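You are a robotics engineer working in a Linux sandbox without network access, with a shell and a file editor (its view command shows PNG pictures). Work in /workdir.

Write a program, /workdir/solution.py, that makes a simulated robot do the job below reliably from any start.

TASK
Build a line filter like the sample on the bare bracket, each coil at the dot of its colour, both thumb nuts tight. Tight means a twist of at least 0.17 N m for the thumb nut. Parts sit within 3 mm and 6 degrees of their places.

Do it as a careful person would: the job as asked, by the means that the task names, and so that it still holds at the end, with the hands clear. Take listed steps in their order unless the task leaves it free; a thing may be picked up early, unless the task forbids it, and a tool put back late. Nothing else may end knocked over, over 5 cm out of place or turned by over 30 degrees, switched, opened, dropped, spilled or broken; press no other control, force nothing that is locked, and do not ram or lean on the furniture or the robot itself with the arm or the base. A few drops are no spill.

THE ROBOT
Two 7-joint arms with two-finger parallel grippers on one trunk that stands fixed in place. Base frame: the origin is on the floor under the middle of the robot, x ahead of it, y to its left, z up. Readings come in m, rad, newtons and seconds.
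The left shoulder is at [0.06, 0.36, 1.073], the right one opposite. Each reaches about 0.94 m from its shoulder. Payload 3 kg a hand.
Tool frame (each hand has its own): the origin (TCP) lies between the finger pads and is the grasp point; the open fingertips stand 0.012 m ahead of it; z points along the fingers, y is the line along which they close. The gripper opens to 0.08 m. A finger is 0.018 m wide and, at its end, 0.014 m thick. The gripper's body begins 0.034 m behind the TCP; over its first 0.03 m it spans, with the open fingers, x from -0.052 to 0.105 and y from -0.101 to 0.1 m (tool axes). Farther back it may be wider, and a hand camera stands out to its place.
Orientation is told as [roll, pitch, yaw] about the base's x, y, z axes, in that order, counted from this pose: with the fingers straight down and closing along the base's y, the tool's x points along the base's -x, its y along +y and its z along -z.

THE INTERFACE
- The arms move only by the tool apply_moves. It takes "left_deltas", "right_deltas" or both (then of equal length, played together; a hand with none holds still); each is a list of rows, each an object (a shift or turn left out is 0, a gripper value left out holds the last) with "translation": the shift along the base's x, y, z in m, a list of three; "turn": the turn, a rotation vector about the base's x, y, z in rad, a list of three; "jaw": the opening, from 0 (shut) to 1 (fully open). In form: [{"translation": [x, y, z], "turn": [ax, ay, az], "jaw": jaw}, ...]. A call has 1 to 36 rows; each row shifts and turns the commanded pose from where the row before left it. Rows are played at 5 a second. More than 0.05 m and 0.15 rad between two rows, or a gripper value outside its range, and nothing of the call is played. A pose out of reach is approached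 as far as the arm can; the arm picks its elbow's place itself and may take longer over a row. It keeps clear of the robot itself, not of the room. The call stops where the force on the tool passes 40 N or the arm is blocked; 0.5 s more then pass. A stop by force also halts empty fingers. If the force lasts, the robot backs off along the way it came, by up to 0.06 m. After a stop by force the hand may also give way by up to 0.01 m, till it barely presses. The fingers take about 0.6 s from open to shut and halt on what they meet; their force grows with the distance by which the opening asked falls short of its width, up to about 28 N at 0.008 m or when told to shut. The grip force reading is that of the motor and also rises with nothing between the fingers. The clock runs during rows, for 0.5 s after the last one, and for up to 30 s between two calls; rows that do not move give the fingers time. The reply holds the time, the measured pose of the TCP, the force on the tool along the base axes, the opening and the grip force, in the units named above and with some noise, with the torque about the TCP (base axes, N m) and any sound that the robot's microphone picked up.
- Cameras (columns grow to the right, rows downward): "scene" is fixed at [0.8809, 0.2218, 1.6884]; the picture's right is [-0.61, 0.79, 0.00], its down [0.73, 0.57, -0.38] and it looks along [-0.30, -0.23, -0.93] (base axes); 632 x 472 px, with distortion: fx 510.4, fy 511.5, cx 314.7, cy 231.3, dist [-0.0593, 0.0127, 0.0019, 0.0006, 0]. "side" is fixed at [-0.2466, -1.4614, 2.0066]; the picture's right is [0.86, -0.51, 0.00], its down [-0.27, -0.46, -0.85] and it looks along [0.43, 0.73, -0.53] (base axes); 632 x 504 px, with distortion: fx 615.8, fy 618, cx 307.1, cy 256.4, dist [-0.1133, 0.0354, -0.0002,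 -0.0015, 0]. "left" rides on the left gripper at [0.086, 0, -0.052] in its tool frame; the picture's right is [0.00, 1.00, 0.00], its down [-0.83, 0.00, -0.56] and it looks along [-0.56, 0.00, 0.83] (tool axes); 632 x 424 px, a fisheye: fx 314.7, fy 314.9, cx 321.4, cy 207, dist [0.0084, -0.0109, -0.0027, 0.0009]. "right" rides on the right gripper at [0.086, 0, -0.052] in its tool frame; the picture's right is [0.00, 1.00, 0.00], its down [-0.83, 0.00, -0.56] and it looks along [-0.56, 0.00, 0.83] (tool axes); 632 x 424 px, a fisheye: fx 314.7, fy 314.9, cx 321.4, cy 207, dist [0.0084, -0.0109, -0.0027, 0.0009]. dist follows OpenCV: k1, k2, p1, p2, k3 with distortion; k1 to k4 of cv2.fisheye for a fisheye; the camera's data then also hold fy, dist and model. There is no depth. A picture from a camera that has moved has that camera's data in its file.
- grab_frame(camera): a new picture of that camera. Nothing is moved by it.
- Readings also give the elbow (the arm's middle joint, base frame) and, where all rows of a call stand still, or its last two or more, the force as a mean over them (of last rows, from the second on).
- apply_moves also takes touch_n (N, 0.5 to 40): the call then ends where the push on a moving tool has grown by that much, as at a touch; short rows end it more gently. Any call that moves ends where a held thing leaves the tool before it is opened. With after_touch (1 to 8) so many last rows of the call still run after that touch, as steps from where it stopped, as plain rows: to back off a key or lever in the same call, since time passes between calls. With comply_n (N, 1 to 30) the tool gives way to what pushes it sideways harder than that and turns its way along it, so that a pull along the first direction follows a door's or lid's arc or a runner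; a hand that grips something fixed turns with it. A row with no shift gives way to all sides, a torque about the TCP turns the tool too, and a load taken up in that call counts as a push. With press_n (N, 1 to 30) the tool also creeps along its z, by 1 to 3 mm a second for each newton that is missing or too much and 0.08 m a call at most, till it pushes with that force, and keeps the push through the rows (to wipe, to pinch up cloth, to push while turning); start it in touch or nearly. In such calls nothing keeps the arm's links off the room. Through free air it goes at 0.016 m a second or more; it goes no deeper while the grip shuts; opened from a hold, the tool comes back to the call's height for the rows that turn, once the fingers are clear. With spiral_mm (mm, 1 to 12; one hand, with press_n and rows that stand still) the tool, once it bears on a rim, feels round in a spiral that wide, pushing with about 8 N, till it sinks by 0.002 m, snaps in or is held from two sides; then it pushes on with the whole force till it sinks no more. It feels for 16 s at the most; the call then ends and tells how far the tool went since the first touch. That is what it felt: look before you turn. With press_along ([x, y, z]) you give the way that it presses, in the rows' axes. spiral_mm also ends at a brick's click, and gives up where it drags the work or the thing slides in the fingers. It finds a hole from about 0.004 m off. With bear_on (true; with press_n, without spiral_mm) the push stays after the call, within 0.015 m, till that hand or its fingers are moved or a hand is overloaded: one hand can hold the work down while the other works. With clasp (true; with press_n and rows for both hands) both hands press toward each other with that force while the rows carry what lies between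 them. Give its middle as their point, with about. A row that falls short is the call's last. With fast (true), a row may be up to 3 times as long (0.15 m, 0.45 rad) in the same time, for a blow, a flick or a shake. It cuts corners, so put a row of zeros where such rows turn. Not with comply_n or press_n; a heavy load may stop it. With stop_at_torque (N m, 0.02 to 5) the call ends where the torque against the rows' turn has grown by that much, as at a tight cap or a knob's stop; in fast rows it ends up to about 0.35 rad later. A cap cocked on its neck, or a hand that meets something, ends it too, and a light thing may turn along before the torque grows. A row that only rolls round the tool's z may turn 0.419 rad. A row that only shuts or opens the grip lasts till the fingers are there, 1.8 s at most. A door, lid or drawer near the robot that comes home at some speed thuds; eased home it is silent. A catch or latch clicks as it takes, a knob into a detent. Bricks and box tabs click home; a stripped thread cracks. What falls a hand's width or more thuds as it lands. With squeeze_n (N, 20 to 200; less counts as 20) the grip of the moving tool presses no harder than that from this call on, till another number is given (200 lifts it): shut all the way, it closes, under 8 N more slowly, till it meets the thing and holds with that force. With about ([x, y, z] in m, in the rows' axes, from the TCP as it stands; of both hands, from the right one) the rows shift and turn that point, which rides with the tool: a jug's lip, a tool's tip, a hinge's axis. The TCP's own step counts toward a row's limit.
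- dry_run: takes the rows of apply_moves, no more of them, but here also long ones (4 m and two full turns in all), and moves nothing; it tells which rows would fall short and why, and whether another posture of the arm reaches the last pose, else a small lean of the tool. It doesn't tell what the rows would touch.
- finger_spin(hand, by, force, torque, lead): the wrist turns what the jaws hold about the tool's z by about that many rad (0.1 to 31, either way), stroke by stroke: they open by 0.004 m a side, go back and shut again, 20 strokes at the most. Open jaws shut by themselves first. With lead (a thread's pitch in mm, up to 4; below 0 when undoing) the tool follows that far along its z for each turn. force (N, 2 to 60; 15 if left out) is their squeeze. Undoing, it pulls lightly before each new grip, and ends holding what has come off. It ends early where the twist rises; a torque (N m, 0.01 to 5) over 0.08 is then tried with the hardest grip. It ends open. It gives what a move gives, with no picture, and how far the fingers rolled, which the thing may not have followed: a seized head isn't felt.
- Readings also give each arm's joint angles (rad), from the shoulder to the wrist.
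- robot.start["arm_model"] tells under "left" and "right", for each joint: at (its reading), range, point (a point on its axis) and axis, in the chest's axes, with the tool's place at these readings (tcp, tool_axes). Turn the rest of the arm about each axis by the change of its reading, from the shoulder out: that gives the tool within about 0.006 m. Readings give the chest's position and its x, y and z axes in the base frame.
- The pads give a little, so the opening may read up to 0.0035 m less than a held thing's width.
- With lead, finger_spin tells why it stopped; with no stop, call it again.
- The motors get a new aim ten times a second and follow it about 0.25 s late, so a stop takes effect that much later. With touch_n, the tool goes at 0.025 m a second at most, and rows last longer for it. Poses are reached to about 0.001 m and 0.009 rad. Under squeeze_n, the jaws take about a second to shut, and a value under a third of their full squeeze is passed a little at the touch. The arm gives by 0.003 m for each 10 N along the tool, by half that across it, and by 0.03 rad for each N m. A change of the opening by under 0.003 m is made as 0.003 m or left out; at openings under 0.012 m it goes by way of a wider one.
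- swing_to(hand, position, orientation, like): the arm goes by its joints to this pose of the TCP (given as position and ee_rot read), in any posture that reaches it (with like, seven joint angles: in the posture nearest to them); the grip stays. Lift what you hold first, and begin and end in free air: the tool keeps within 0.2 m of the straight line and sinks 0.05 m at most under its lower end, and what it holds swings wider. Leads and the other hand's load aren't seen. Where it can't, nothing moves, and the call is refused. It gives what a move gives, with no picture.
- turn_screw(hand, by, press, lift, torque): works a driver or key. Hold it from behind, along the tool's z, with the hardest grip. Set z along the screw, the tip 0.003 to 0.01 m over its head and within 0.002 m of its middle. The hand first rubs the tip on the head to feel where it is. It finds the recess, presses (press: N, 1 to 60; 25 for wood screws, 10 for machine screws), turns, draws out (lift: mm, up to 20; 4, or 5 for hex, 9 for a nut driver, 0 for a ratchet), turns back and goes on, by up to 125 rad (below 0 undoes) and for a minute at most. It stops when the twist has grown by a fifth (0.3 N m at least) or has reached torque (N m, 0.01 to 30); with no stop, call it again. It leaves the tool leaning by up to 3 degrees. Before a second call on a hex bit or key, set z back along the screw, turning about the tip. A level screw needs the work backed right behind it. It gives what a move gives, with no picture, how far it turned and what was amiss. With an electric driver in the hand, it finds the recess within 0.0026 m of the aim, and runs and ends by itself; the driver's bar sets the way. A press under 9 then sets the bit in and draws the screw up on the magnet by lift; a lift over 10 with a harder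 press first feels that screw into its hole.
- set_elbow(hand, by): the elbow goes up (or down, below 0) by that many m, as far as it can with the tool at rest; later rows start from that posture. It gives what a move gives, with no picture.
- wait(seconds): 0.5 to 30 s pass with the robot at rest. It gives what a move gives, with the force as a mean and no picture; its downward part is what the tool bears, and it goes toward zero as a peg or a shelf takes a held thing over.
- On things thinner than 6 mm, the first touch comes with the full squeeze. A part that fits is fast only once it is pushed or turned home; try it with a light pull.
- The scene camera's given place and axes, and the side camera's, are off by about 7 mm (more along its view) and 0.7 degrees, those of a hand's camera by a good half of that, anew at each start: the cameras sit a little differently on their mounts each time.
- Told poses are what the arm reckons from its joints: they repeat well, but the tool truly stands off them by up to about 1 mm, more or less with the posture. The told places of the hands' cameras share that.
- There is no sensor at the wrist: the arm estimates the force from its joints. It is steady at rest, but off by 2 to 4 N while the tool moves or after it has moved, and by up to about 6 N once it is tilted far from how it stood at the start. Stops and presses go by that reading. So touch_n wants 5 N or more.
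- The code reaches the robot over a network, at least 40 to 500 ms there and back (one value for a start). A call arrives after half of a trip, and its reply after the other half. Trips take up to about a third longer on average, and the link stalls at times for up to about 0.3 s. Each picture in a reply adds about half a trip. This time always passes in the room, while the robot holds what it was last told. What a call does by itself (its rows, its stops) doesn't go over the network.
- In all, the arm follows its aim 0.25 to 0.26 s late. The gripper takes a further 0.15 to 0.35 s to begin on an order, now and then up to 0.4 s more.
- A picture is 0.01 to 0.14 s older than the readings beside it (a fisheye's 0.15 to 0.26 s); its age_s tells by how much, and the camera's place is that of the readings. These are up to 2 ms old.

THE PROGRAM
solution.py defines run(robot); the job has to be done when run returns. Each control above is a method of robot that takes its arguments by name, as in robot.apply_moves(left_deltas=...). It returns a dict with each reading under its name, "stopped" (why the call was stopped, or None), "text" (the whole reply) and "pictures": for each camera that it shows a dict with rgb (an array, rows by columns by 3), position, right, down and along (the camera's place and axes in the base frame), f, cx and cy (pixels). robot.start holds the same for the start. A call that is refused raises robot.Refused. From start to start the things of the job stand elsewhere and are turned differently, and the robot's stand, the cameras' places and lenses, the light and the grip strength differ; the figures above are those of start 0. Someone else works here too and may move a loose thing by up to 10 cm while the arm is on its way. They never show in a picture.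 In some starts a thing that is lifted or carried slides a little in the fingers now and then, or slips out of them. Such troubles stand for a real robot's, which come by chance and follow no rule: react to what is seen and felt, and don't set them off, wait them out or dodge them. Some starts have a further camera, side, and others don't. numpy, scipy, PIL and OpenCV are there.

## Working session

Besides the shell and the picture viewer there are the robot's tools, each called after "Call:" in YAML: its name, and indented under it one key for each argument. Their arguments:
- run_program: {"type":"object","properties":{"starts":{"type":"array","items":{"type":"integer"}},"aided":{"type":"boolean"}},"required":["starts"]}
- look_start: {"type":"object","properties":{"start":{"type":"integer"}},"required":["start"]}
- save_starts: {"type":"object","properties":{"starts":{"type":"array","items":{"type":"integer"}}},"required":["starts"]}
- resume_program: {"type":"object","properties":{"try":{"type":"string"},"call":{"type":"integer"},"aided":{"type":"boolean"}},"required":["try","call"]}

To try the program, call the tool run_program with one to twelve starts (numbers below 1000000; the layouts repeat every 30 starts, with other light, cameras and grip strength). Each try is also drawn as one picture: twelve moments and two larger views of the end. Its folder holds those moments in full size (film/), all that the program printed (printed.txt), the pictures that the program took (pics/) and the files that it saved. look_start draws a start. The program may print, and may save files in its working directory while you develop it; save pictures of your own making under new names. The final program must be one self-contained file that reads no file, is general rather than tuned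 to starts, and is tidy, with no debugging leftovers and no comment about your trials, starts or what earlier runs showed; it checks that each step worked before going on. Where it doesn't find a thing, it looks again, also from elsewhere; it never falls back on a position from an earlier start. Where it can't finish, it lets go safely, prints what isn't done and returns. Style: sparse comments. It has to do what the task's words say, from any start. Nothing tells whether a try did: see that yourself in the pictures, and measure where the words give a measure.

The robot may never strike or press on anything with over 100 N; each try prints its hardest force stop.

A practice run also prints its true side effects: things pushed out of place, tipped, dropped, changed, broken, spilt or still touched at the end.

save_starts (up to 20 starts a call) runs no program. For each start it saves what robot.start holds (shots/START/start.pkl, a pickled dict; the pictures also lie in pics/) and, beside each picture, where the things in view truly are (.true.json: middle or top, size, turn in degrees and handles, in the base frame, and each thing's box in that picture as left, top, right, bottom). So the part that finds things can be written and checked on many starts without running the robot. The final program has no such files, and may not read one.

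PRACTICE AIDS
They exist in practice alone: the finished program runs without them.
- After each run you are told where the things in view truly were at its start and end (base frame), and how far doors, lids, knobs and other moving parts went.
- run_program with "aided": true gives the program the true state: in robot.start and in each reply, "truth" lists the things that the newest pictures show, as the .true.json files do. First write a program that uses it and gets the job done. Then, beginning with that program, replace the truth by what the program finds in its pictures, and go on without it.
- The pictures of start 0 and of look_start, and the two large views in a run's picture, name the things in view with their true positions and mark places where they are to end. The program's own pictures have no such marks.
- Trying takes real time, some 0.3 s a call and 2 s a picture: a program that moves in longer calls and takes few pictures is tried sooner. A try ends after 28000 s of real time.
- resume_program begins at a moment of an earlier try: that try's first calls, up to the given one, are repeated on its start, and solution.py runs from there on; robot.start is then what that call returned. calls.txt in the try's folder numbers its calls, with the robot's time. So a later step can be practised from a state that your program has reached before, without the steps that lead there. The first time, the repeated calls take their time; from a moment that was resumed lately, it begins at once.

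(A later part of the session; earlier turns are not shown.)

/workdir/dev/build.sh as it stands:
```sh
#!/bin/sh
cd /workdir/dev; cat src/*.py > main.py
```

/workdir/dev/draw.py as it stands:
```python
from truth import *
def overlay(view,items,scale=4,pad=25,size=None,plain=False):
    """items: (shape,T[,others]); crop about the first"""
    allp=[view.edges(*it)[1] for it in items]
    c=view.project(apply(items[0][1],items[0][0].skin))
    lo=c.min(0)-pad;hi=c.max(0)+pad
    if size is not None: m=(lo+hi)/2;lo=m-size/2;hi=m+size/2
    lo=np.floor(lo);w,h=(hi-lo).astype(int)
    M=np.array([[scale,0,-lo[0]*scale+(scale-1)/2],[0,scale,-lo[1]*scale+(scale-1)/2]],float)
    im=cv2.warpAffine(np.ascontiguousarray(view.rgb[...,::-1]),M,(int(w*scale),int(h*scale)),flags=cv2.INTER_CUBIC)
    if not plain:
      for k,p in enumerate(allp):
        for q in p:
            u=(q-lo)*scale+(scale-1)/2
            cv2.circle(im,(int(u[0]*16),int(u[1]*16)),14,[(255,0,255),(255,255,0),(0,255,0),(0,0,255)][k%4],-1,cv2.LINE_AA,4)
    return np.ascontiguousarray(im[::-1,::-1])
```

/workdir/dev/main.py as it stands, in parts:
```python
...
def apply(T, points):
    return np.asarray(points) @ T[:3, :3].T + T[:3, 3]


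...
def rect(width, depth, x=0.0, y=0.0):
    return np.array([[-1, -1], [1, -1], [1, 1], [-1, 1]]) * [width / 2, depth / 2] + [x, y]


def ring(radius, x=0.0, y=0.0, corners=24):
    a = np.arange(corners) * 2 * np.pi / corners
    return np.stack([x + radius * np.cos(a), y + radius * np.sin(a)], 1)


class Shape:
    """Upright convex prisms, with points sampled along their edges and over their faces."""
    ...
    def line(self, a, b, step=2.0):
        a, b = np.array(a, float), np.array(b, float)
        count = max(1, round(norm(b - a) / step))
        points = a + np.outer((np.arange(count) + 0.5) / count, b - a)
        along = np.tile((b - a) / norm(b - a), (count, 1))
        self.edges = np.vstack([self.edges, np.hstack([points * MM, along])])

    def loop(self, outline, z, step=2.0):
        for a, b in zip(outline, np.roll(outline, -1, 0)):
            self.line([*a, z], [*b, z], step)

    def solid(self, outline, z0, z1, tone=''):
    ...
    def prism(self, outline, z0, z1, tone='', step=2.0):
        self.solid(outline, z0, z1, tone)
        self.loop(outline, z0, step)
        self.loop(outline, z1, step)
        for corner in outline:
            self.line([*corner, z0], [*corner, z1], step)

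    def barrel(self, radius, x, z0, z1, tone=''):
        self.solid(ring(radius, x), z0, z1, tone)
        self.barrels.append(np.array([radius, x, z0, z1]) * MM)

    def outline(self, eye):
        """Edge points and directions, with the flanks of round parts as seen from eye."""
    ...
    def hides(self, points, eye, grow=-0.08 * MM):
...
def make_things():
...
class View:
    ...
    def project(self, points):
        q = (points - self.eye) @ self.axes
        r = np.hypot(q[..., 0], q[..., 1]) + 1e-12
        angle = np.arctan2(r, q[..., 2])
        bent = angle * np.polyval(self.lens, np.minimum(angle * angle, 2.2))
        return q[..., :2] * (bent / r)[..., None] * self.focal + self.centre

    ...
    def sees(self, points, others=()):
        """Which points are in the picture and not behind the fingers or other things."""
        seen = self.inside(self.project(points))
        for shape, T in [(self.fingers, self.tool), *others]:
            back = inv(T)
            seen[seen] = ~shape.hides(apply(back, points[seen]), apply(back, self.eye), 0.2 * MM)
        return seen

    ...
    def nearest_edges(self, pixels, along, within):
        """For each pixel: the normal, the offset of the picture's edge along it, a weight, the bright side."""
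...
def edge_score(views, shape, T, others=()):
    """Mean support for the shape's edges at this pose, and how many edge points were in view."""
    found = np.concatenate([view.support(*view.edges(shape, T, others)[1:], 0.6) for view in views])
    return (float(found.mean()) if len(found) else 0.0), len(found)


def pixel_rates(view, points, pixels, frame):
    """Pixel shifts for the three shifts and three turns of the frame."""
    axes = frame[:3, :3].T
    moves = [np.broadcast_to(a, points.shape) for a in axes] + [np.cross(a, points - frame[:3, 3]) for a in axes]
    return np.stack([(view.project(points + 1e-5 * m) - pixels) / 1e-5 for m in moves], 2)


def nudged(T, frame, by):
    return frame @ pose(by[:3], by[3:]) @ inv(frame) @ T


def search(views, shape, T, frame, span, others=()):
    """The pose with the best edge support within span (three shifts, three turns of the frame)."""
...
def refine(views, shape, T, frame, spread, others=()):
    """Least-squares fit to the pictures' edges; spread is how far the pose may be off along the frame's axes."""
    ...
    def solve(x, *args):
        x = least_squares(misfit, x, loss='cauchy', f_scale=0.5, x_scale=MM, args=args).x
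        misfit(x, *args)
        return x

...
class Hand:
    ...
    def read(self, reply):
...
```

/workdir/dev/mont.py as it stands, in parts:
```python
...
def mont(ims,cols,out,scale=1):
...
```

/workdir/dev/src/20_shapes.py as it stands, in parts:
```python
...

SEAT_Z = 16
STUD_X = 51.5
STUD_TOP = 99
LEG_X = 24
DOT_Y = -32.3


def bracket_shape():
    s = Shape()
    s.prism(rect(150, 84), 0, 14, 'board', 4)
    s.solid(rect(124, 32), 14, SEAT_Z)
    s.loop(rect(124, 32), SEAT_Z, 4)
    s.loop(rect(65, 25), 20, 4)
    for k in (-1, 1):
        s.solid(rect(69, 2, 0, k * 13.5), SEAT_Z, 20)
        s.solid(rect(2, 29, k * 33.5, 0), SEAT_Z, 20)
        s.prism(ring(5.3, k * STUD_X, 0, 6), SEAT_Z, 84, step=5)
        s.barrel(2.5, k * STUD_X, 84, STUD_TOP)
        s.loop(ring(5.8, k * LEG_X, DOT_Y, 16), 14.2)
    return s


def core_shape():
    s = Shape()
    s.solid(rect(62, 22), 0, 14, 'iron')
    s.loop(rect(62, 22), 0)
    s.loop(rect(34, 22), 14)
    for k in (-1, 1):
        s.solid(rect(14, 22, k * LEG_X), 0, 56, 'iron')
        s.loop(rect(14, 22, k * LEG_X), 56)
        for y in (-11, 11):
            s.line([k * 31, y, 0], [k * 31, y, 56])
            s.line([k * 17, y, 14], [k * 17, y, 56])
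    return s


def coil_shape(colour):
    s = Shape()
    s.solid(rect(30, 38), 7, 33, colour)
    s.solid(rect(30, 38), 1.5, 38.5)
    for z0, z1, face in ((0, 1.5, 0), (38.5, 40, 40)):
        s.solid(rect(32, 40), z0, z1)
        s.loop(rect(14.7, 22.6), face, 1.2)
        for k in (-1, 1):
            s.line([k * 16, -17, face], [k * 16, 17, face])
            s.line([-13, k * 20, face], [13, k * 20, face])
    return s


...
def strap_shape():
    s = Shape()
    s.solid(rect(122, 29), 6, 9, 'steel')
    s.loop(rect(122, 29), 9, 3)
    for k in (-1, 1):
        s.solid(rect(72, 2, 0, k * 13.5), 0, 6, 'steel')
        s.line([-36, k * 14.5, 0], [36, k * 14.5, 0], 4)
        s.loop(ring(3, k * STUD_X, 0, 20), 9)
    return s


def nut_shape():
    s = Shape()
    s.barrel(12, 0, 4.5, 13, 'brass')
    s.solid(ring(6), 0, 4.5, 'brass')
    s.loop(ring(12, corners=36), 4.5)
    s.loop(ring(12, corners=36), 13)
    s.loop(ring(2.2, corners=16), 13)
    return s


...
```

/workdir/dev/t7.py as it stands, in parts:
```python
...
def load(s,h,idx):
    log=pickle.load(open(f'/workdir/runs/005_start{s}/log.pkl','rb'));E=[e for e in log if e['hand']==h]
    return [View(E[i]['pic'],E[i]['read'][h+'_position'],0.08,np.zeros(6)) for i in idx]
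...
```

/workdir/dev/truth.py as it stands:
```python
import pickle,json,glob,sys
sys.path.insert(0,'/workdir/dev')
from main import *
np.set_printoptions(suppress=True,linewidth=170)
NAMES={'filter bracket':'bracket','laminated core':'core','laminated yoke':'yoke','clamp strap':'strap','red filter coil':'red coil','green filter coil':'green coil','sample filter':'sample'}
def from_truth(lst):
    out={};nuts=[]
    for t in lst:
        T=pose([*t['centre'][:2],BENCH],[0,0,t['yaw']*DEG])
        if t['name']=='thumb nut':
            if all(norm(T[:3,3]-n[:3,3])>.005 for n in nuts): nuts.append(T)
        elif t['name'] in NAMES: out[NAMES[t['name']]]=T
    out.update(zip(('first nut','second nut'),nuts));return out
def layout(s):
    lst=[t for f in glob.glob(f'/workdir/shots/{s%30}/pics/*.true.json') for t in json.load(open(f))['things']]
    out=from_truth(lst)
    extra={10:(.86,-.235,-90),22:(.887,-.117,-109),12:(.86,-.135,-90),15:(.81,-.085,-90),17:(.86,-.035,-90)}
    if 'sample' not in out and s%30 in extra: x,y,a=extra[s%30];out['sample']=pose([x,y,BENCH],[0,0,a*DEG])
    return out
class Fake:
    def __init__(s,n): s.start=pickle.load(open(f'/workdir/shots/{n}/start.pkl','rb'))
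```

View /workdir/dev/v.png

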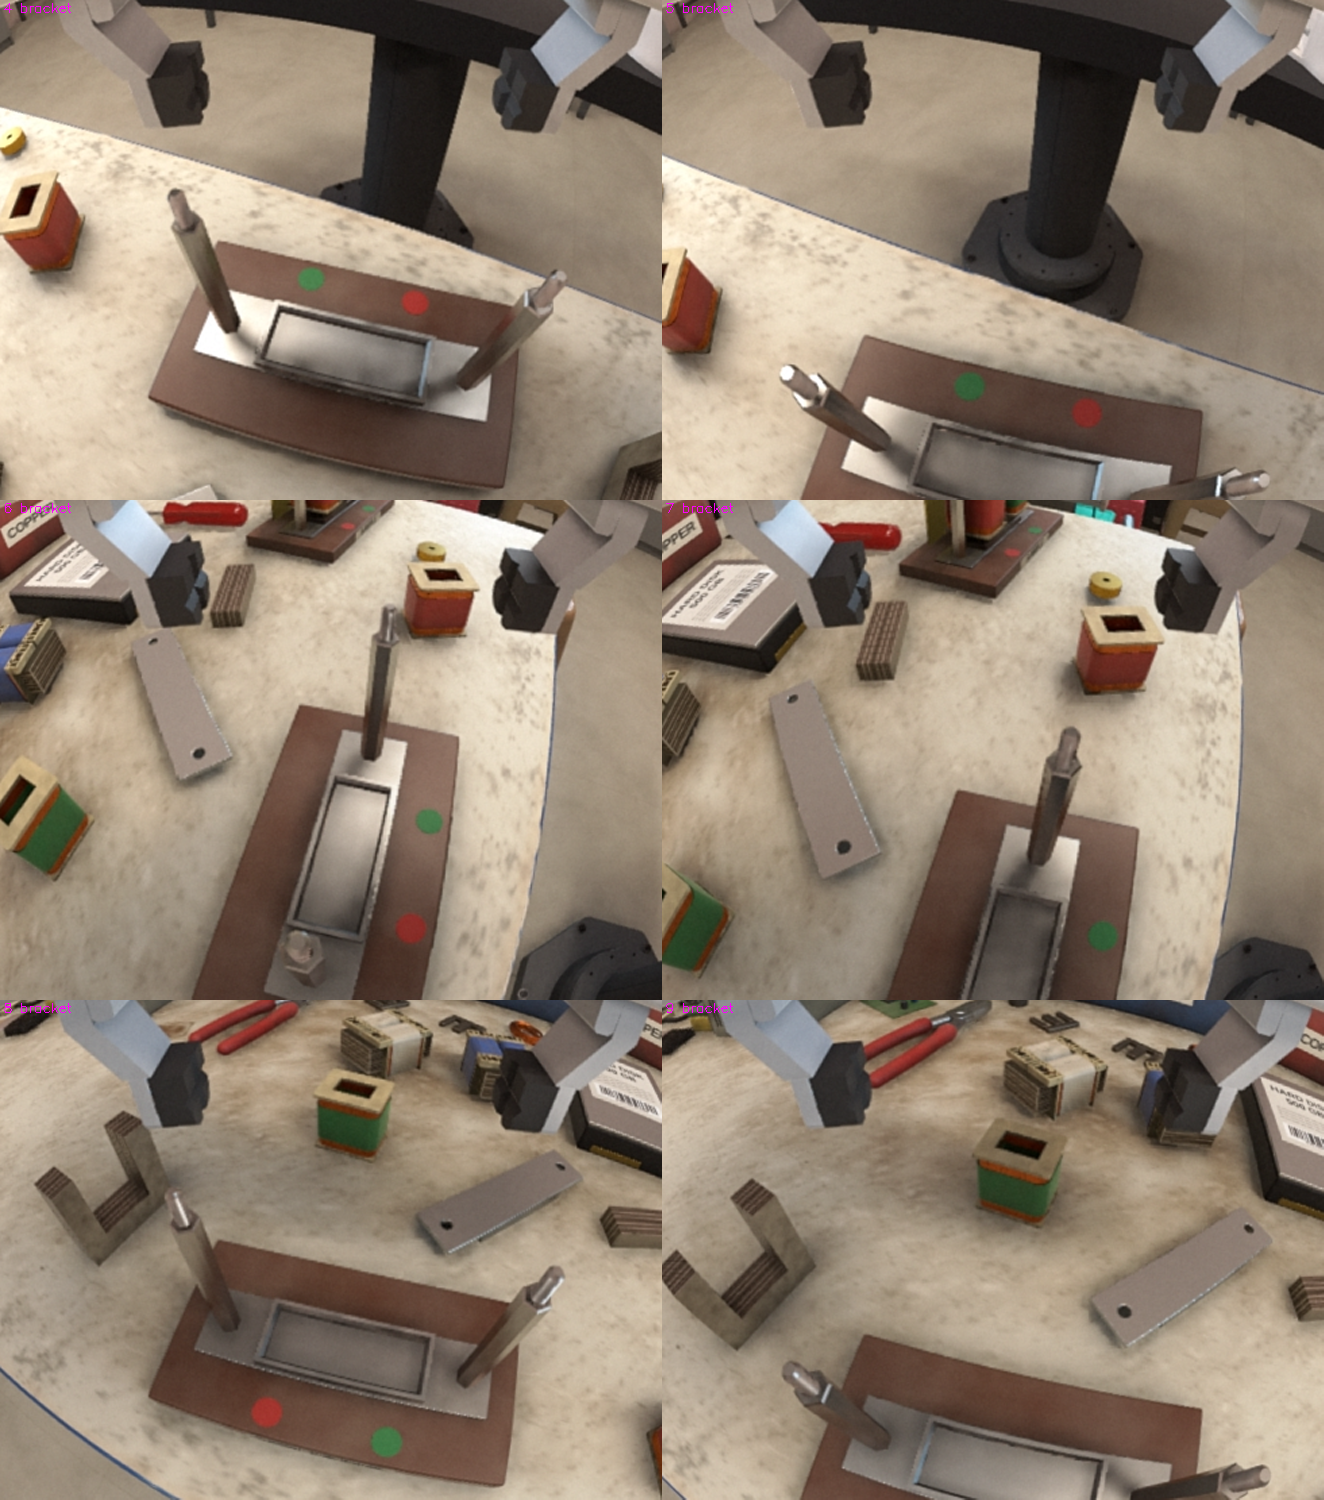

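```bash
cd /workdir/dev; cat > dims2.py <<'E'
from draw import *;from mont import mont
import sys
def bracket(p):
    s=Shape()
    s.prism(rect(p['bw'],p['bd']),p['b0'],p['bh'],'board',4.1)
    s.solid(rect(p['pw'],p['pd']),p['bh'],p['ph']);s.loop(rect(p['pw'],p['pd']),p['ph'],3.1)
    s.loop(rect(p['rw'],p['rd']),p['rh'],3.1);s.loop(rect(p['rw2'],p['rd2']),p['rh'],3.1)
    for k in(-1,1):
        s.solid(rect(69,2,0,k*13.4),16,19);s.solid(rect(2,29,k*33.5,0),16,19)
        s.prism(ring(p['hr'],k*p['sx'],0,6),p['ph'],p['hh'],step=4.2)
        s.barrel(p['sr'],k*p['sx'],85,97)
        s.loop(ring(p['tr'],k*p['sx'],0,10),p['th'])
        s.loop(ring(p['dr'],k*p['dx'],p['dy'],16),p['dh'])
    return s
def core(p):
    s=Shape();w,d,l=p['w'],p['d'],p['iw']
    s.solid(rect(w,d),0,p['b']);s.loop(rect(w,d),p['z0'],1.9);s.loop(rect(l,d),p['b'],1.9)
    for k in(-1,1):
        s.solid(rect((w-l)/2,d,k*(w+l)/4),0,p['h']);s.loop(rect((w-l)/2,d,k*(w+l)/4),p['h'],1.9)
        for y in(-d/2,d/2): s.line([k*w/2,y,0],[k*w/2,y,55],1.9);s.line([k*l/2,y,15],[k*l/2,y,55],1.9)
    return s
def coil(p):
    s=Shape();s.solid(rect(28,36),1.5,38.5)
    s.solid(rect(p['w']-.3,p['d']-.3),38.5,p['h']-.1);s.solid(rect(p['w']-.3,p['d']-.3),0,1.)
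    s.loop(rect(p['iw'],p['id']),p['ih'],1.15)
    for k in(-1,1):
      for z in(p['h'],p['z0']):
        s.line([k*p['w']/2,-17,z],[k*p['w']/2,17,z]);s.line([-13,k*p['d']/2,z],[13,k*p['d']/2,z])
    return s
def yoke(p):
    s=Shape();s.prism(rect(p['w'],p['d']),p['z0'],p['h'],step=1.9);return s
def strap(p):
    s=Shape();s.solid(rect(p['w'],p['d']),p['h2'],p['h']);s.loop(rect(p['w'],p['d']),p['h'],3.1)
    for k in(-1,1):
        s.solid(rect(72,2,0,k*(p['d']/2-1)),p['z0'],6);s.line([-34,k*p['d']/2,p['z0']],[34,k*p['d']/2,p['z0']],4)
        s.line([k*p['w']/2,-13,p['h2']],[k*p['w']/2,13,p['h2']])
        s.loop(ring(p['r'],k*p['sx'],0,20),p['hh'])
    return s
def nut(p):
    s=Shape();s.barrel(p['r'],0,p['z0'],p['h']);s.loop(ring(p['r'],corners=36),p['z0']);s.loop(ring(p['r'],corners=36),p['h']);s.loop(ring(p['ir'],corners=16),p['ih']);return s
MODELS={'bracket':(bracket,dict(bw=150,bd=84,b0=0,bh=14,pw=124,pd=32,ph=16,rw=65,rd=25,rw2=69,rd2=29,rh=20,hr=5.3,sx=51.5,hh=84,sr=2.5,tr=2,th=99,dr=5.8,dx=24,dy=-32.3,dh=14.2)),
'core':(core,dict(w=62,d=22,iw=34,b=14,h=56,z0=0)),'coil':(coil,dict(w=32,d=40,h=40,z0=0,iw=14.7,id=22.6,ih=40)),'yoke':(yoke,dict(w=62,d=22,h=14,z0=0)),
'strap':(strap,dict(w=122,d=29,h=9,h2=6,z0=0,r=3.2,sx=51.5,hh=9)),'nut':(nut,dict(r=12,z0=4.5,h=13,ir=2.2,ih=13))}
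def fit(views,T,f,p0,oth):
    p=dict(p0);keys=list(p);n=len(keys);bias=0
    T=search(views,f(p),T,T,[.004,.004,0,0,0,.04*(f is not nut)],oth)
    tot=np.zeros(n)
    for within in(2.5,2,1.5,1.2,1,1):
        sh=f(p);dsh=[f({**p,k:p[k]+.01}) for k in keys];J=[];R=[];Wt=[]
        for i,v in enumerate(views):
            eye=apply(inv(T),v.eye);E=sh.outline(eye);ok=~sh.hides(E[:,:3],eye);ok[ok]=v.sees(apply(T,E[ok,:3]),oth)
            if ok.sum()<5: continue
            P=apply(T,E[ok,:3]);uv=v.project(P);al=v.project(P+1e-4*E[ok,3:]@T[:3,:3].T)-uv;al/=norm(al,axis=1)[:,None]
            nr,off,w,b=v.nearest_edges(uv,al,within)
            rates=np.einsum('nu,nuk->nk',nr,pixel_rates(v,P,uv,T))
            cols=[]
            for d in dsh:
                E2=d.outline(eye);cols.append(((v.project(apply(T,E2[ok,:3]))-uv)*nr).sum(1)/.01 if len(E2)==len(E) else 0*off)
            per=np.zeros((len(P),3*len(views)));per[:,3*i:3*i+3]=rates[:,:3]*.0002
            J.append(np.c_[np.array(cols).T*1.0,rates[:,[0,1,5]]*[.01,.01,.1],b*.3,per]);R.append(off-b*bias);Wt.append(w)
        J=np.vstack(J);R=np.hstack(R);Wt=np.hstack(Wt);x=np.zeros(J.shape[1]);pr=np.zeros_like(x);pr[:n]=tot
        for _ in range(8):
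            w=Wt/(1+((R-J@x)/(.7*within))**2)**2;x=np.linalg.solve(J.T@(J*w[:,None])+np.eye(len(x)),J.T@(w*R)-pr)
        for k,dx in zip(keys,x): p[k]+=dx
        tot+=x[:n];T=nudged(T,T,np.r_[x[n:n+2]*.01,0,0,0,x[n+2]*.1]);bias+=x[n+3]*.3
    return p,T,bias,x[n+4:].reshape(-1,3)*.2
if __name__=='__main__':
  W=make_things()
  for key in sys.argv[1:]:
    f,p0=MODELS[key];print(key,list(p0));ims=[]
    for s in(2,9,18):
        d=pickle.load(open(f'../runs/008_start{s}/log.pkl','rb'))
        for n in d['W']:
            V=[e['view'] for e in d['log'] if e['tag']==n]
            if key in n and len(V)>1 and (s,n)!=(9,'red coil'):
                oth=[(W[m].shape,T) for m,T in d['W'].items() if m!=n and T is not None]
                p,T,b,per=fit(V,d['W'][n],f,p0,oth);print(s,np.round(list(p.values()),2),'bias',round(b,2),'per',per.std(0).round(2))
                if len(ims)<6: ims+=[overlay(v,[(f(p),T,oth)],scale=2 if key=='bracket' else 4,size=330 if key=='bracket' else 160) for v in V[:3:2]]
    mont(ims,3,'v.png')
E
python3 dims2.py bracket core yoke strap nut coil
```

```text
bracket ['bw', 'bd', 'b0', 'bh', 'pw', 'pd', 'ph', 'rw', 'rd', 'rw2', 'rd2', 'rh', 'hr', 'sx', 'hh', 'sr', 'tr', 'th', 'dr', 'dx', 'dy', 'dh']
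2 [150.69  84.13   0.08  12.72 123.9   32.04  16.17  65.63  25.49  69.07  29.24  20.98   5.53  51.13  85.85   2.5    1.52  99.69   6.03  24.05 -32.1   14.14] bias -0.1 per [0.14 0.24 0.07]
9 [150.19  84.38   0.77  12.75 124.64  31.77  15.6   65.86  25.62  69.48  30.1   20.27   5.47  51.22  85.47   2.49   1.53  99.52   5.97  24.12 -32.18  14.2 ] bias -0.16 per [0.09 0.23 0.08]
18 [150.27  84.21   1.03  12.46 124.23  31.73  15.22  65.44  25.41  69.15  29.36  20.46   5.43  51.11  85.13   2.48   1.53  99.08   6.02  24.01 -32.02  13.72] bias -0.04 per [0.11 0.14 0.05]
core ['w', 'd', 'iw', 'b', 'h', 'z0']
2 [62.24 21.92 34.12 14.18 56.4  -0.02] bias -0.16 per [0.16 0.13 0.08]
9 [62.35 21.92 34.06 14.14 56.31 -0.32] bias -0.31 per [0.15 0.15 0.05]
18 [62.29 21.91 34.06 13.62 55.8  -0.56] bias -0.21 per [0.12 0.08 0.05]
yoke ['w', 'd', 'h', 'z0']
2 [62.44 22.05 14.42  0.6 ] bias -0.2 per [0.07 0.02 0.06]
strap ['w', 'd', 'h', 'h2', 'z0', 'r', 'sx', 'hh']
2 [122.32  28.93   9.17   6.     0.4    3.37  51.56   9.22] bias 0.22 per [0.04 0.07 0.05]
9 [122.58  29.04   8.95   6.     0.08   3.28  51.33   9.01] bias -0.01 per [0.05 0.1  0.03]
18 [122.24  29.01   8.19   6.1    0.04   3.15  51.12   8.51] bias 0.5 per [0.08 0.18 0.09]
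nut ['r', 'z0', 'h', 'ir', 'ih']
2 [12.14  4.53 13.38  2.85 13.47] bias -0.04 per [0.14 0.11 0.04]
2 [12.16  4.36 13.22  2.83 13.32] bias 0.02 per [0.11 0.08 0.05]
9 [12.02  4.31 13.31  2.75 13.26] bias 0.01 per [0.08 0.02 0.03]
9 [12.18  4.31 13.    2.8  13.18] bias -0.1 per [0.05 0.18 0.08]
18 [12.15  3.7  12.54  2.79 12.62] bias -0.01 per [0.06 0.04 0.03]
18 [12.12  3.86 12.74  2.84 12.8 ] bias -0.08 per [0.13 0.12 0.04]
coil ['w', 'd', 'h', 'z0', 'iw', 'id', 'ih']
2 [32.24 40.33 40.3   0.32 14.92 22.91 40.33] bias -0.0 per [0.07 0.2  0.05]
2 [32.2  40.26 40.48  0.18 14.93 22.91 40.54] bias -0.06 per [0.15 0.1  0.05]
9 [32.3  40.36 40.07  0.83 14.8  22.8  40.17] bias -0.01 per [0.08 0.14 0.06]
18 [32.2  40.23 39.76 -0.16 14.84 22.85 39.85] bias -0.0 per [0.12 0.08 0.06]
18 [32.19 40.19 39.89 -0.35 14.87 22.85 39.93] bias -0.03 per [0.12 0.12 0.03]
```

View /workdir/dev/v.png

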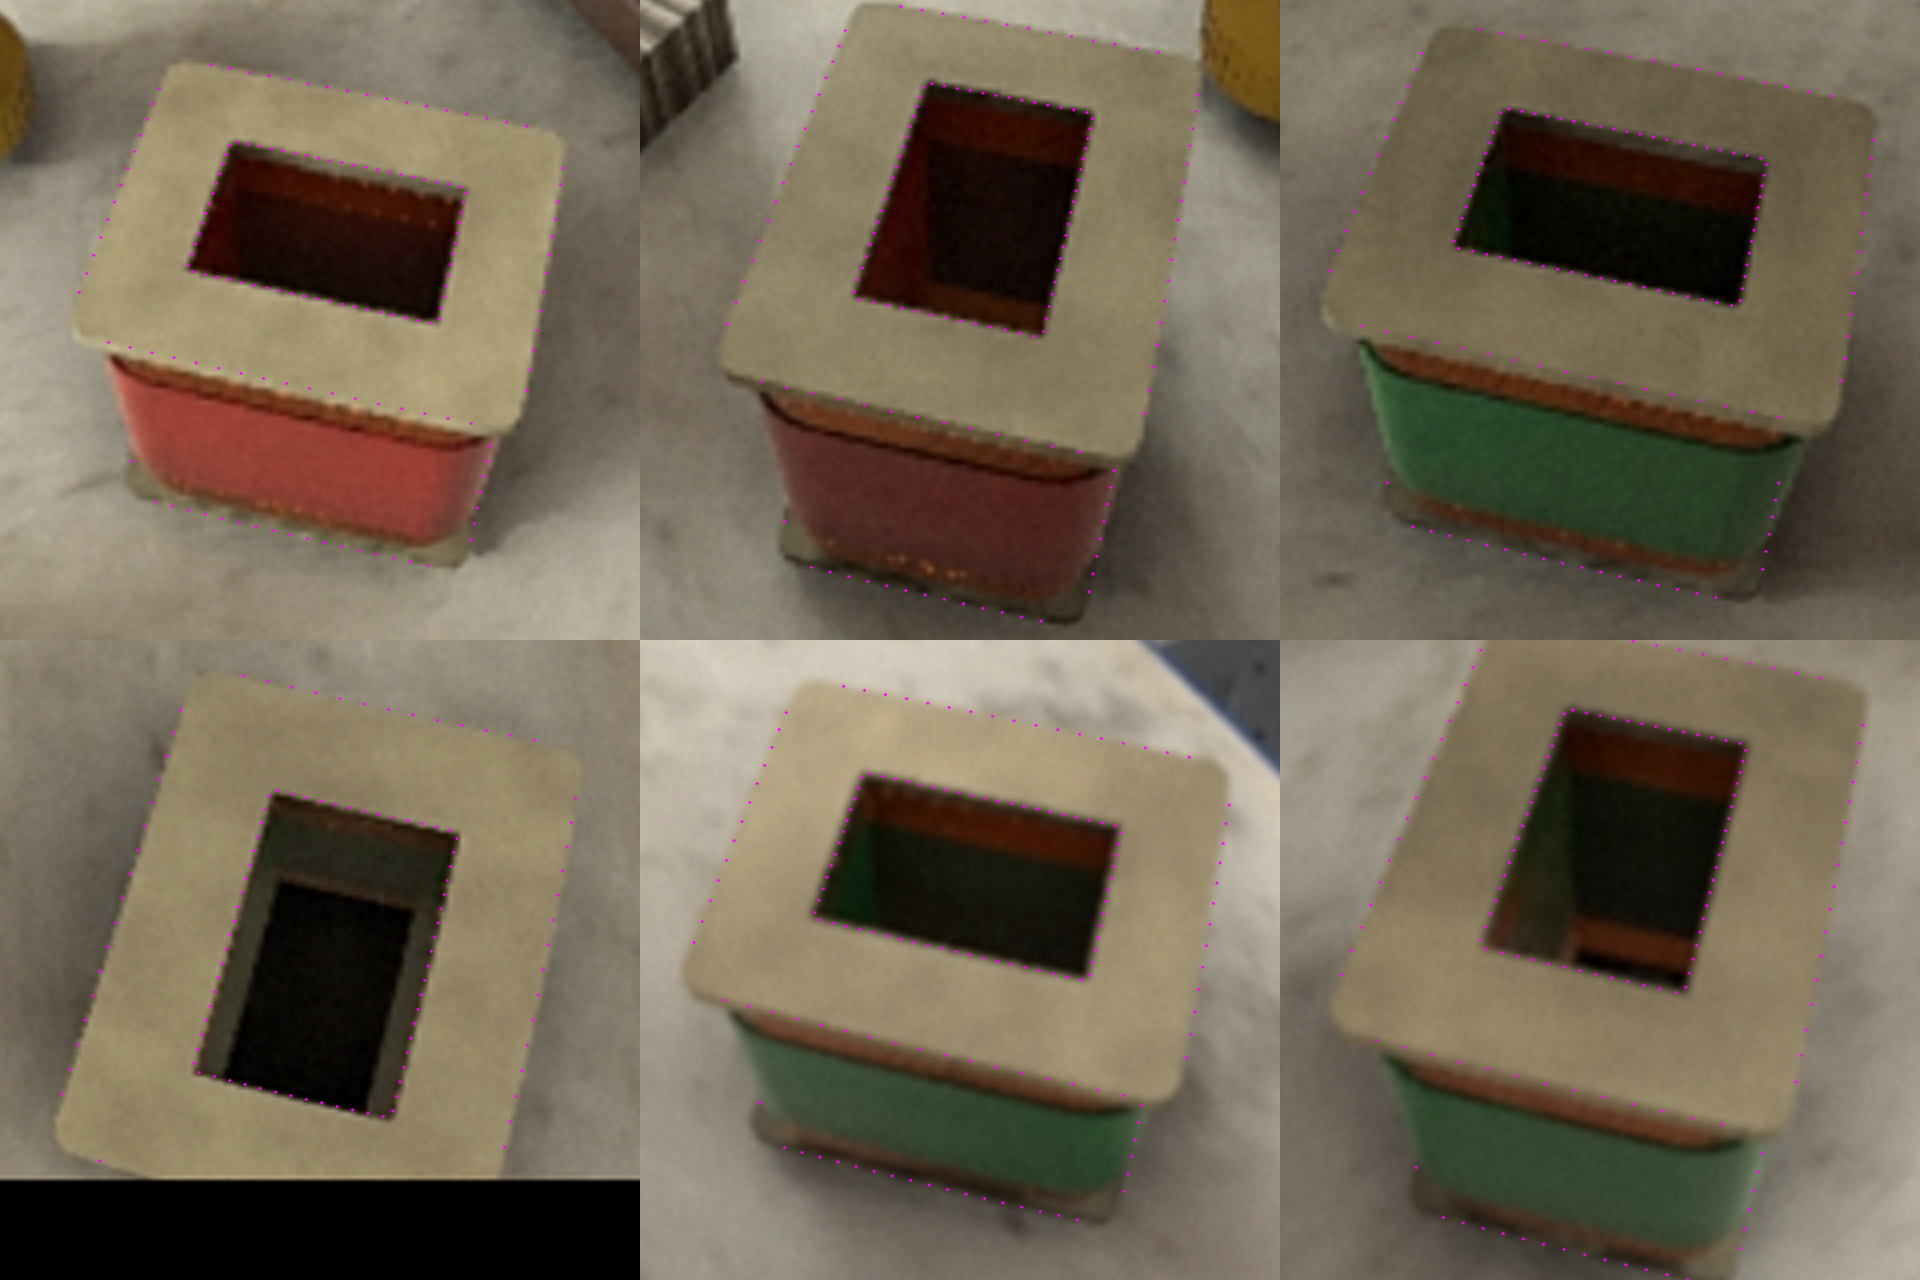

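```bash
cd /workdir/dev
python3 - <<'E'
p='src/20_shapes.py';s=open(p).read()
a=s.index('SEAT_Z = 16');b=s.index('def core_shape')
s=s[:a]+'''SEAT_Z = 16
STUD_X = 51.1
STUD_TOP = 99.4
LEG_X = 24
DOT_Y = -32


def bracket_shape():
    s = Shape()
    s.prism(rect(150.3, 84.2), 0.5, 12.8, 'board', 4)
    s.solid(rect(124, 32), 13, 15.7)
    s.loop(rect(124.2, 31.9), 15.7, 4)
    s.loop(rect(65.6, 25.5), 20.6, 4)
    for k in (-1, 1):
        s.solid(rect(69, 1.8, 0, k * 13.7), SEAT_Z, 20.5)
        s.solid(rect(1.8, 29, k * 33.8, 0), SEAT_Z, 20.5)
        s.prism(ring(5.5, k * STUD_X, 0, 6), 15.7, 85.5, step=5)
        s.barrel(2.5, k * STUD_X, 85.5, STUD_TOP - 1)
        s.loop(ring(1.5, k * STUD_X, 0, 8), STUD_TOP)
        s.loop(ring(6, k * LEG_X, DOT_Y, 16), 14)
    return s


'''+s[b:]
s=s.replace("s.loop(rect(14.7, 22.6), face, 1.2)","s.loop(rect(14.85, 22.85), face, 1.2)")
s=s.replace("s.line([k * 16, -17, face], [k * 16, 17, face])","s.line([k * 16.1, -17, face], [k * 16.1, 17, face])").replace("s.line([-13, k * 20, face], [13, k * 20, face])","s.line([-13, k * 20.1, face], [13, k * 20.1, face])")
s=s.replace("s.loop(ring(3, k * STUD_X, 0, 20), 9)","s.loop(ring(3.25, k * STUD_X, 0, 20), 9)")
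s=s.replace("""    s.barrel(12, 0, 4.5, 13, 'brass')
    s.solid(ring(6), 0, 4.5, 'brass')
    s.loop(ring(12, corners=36), 4.5)
    s.loop(ring(12, corners=36), 13)
    s.loop(ring(2.2, corners=16), 13)""","""    s.barrel(12.1, 0, 4.2, 13, 'brass')
    s.solid(ring(6), 0, 4.2, 'brass')
    s.loop(ring(12.15, corners=36), 4.2)
    s.loop(ring(12.15, corners=36), 13)
    s.loop(ring(2.8, corners=16), 13)""")
open(p,'w').write(s)
E
sh build.sh
cat > t11.py <<'E'
# single-view consistency: z free vs the multi-view pose
from draw import *
W=make_things()
for s in(2,9,18):
    d=pickle.load(open(f'../runs/008_start{s}/log.pkl','rb'))
    for n in d['W']:
        V=[e['view'] for e in d['log'] if e['tag']==n]
        if len(V)<2 or (s,n)==(9,'red coil'): continue
        oth=[(W[m].shape,T) for m,T in d['W'].items() if m!=n and T is not None];sh=W[n].shape;T=d['W'][n]
        T=search(V,sh,T,T,[.004,.004,0,0,0,.04*('nut' not in n)],oth);T=refine(V,sh,T,T,[.002,.002,.001,1e-4,1e-4,.03],oth);r=[]
        for v in V:
            T1=nudged(T,T,np.array([.0004,-.0003,.0005,0,0,0]));T1=refine([v],sh,T1,T1,[.002,.002,.002,1e-4,1e-4,.03],oth)
            r.append(np.r_[v.tool[:3,:3].T@(T1-T)[:3,3]*1e3,edge_score([v],sh,T1,oth)[0]])
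        r=np.array(r);print(s,n.ljust(11),'z',round((T[2,3]-d['bench'])*1e3,2),'mean',r.mean(0).round(2),'sd',r.std(0).round(2))
E
python3 t11.py
```

```text
2 bracket     z 0.26 mean [ 0.14 -0.2  -0.1   0.67] sd [0.26 0.12 0.19 0.03]
2 core        z 0.45 mean [ 0.2  -0.08 -0.24  0.58] sd [0.12 0.11 0.22 0.06]
2 red coil    z 0.45 mean [ 0.14 -0.1  -0.13  0.8 ] sd [0.14 0.15 0.1  0.04]
2 green coil  z 0.44 mean [ 0.13 -0.09 -0.19  0.78] sd [0.08 0.09 0.15 0.06]
2 yoke        z 0.55 mean [ 0.07 -0.08 -0.21  0.68] sd [0.   0.09 0.16 0.13]
2 strap       z 0.27 mean [ 0.03  0.01 -0.    0.66] sd [0.2  0.03 0.13 0.06]
2 first nut   z 0.43 mean [ 0.07 -0.13  0.02  0.74] sd [0.13 0.06 0.19 0.1 ]
2 second nut  z 0.31 mean [ 0.13 -0.12 -0.27  0.78] sd [0.07 0.08 0.22 0.08]
9 bracket     z 0.03 mean [ 0.2   0.01 -0.11  0.71] sd [0.17 0.13 0.18 0.04]
9 core        z 0.32 mean [ 0.18 -0.04 -0.12  0.58] sd [0.17 0.06 0.2  0.06]
9 green coil  z 0.18 mean [ 0.16  0.06 -0.16  0.77] sd [0.16 0.08 0.19 0.06]
9 strap       z 0.16 mean [ 0.23  0.05 -0.16  0.69] sd [0.17 0.09 0.09 0.03]
9 first nut   z 0.28 mean [-0.11  0.01  0.55  0.89] sd [0.1  0.1  0.23 0.04]
9 second nut  z 0.14 mean [0.17 0.02 0.   0.88] sd [0.22 0.1  0.12 0.03]
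18 bracket     z -0.5 mean [ 0.11  0.01 -0.05  0.72] sd [0.12 0.11 0.09 0.04]
18 core        z -0.23 mean [ 0.15 -0.02 -0.16  0.64] sd [0.11 0.08 0.17 0.09]
18 red coil    z -0.2 mean [ 0.1  -0.04 -0.01  0.82] sd [0.1  0.07 0.13 0.06]
18 green coil  z -0.15 mean [ 0.09 -0.07 -0.02  0.83] sd [0.16 0.08 0.09 0.03]
18 strap       z -0.65 mean [ 0.12  0.01 -0.11  0.72] sd [0.18 0.15 0.18 0.05]
18 first nut   z -0.51 mean [ 0.1   0.03 -0.21  0.89] sd [0.09 0.06 0.19 0.02]
18 second nut  z -0.27 mean [0.01 0.09 0.11 0.86] sd [0.14 0.15 0.19 0.04]
```

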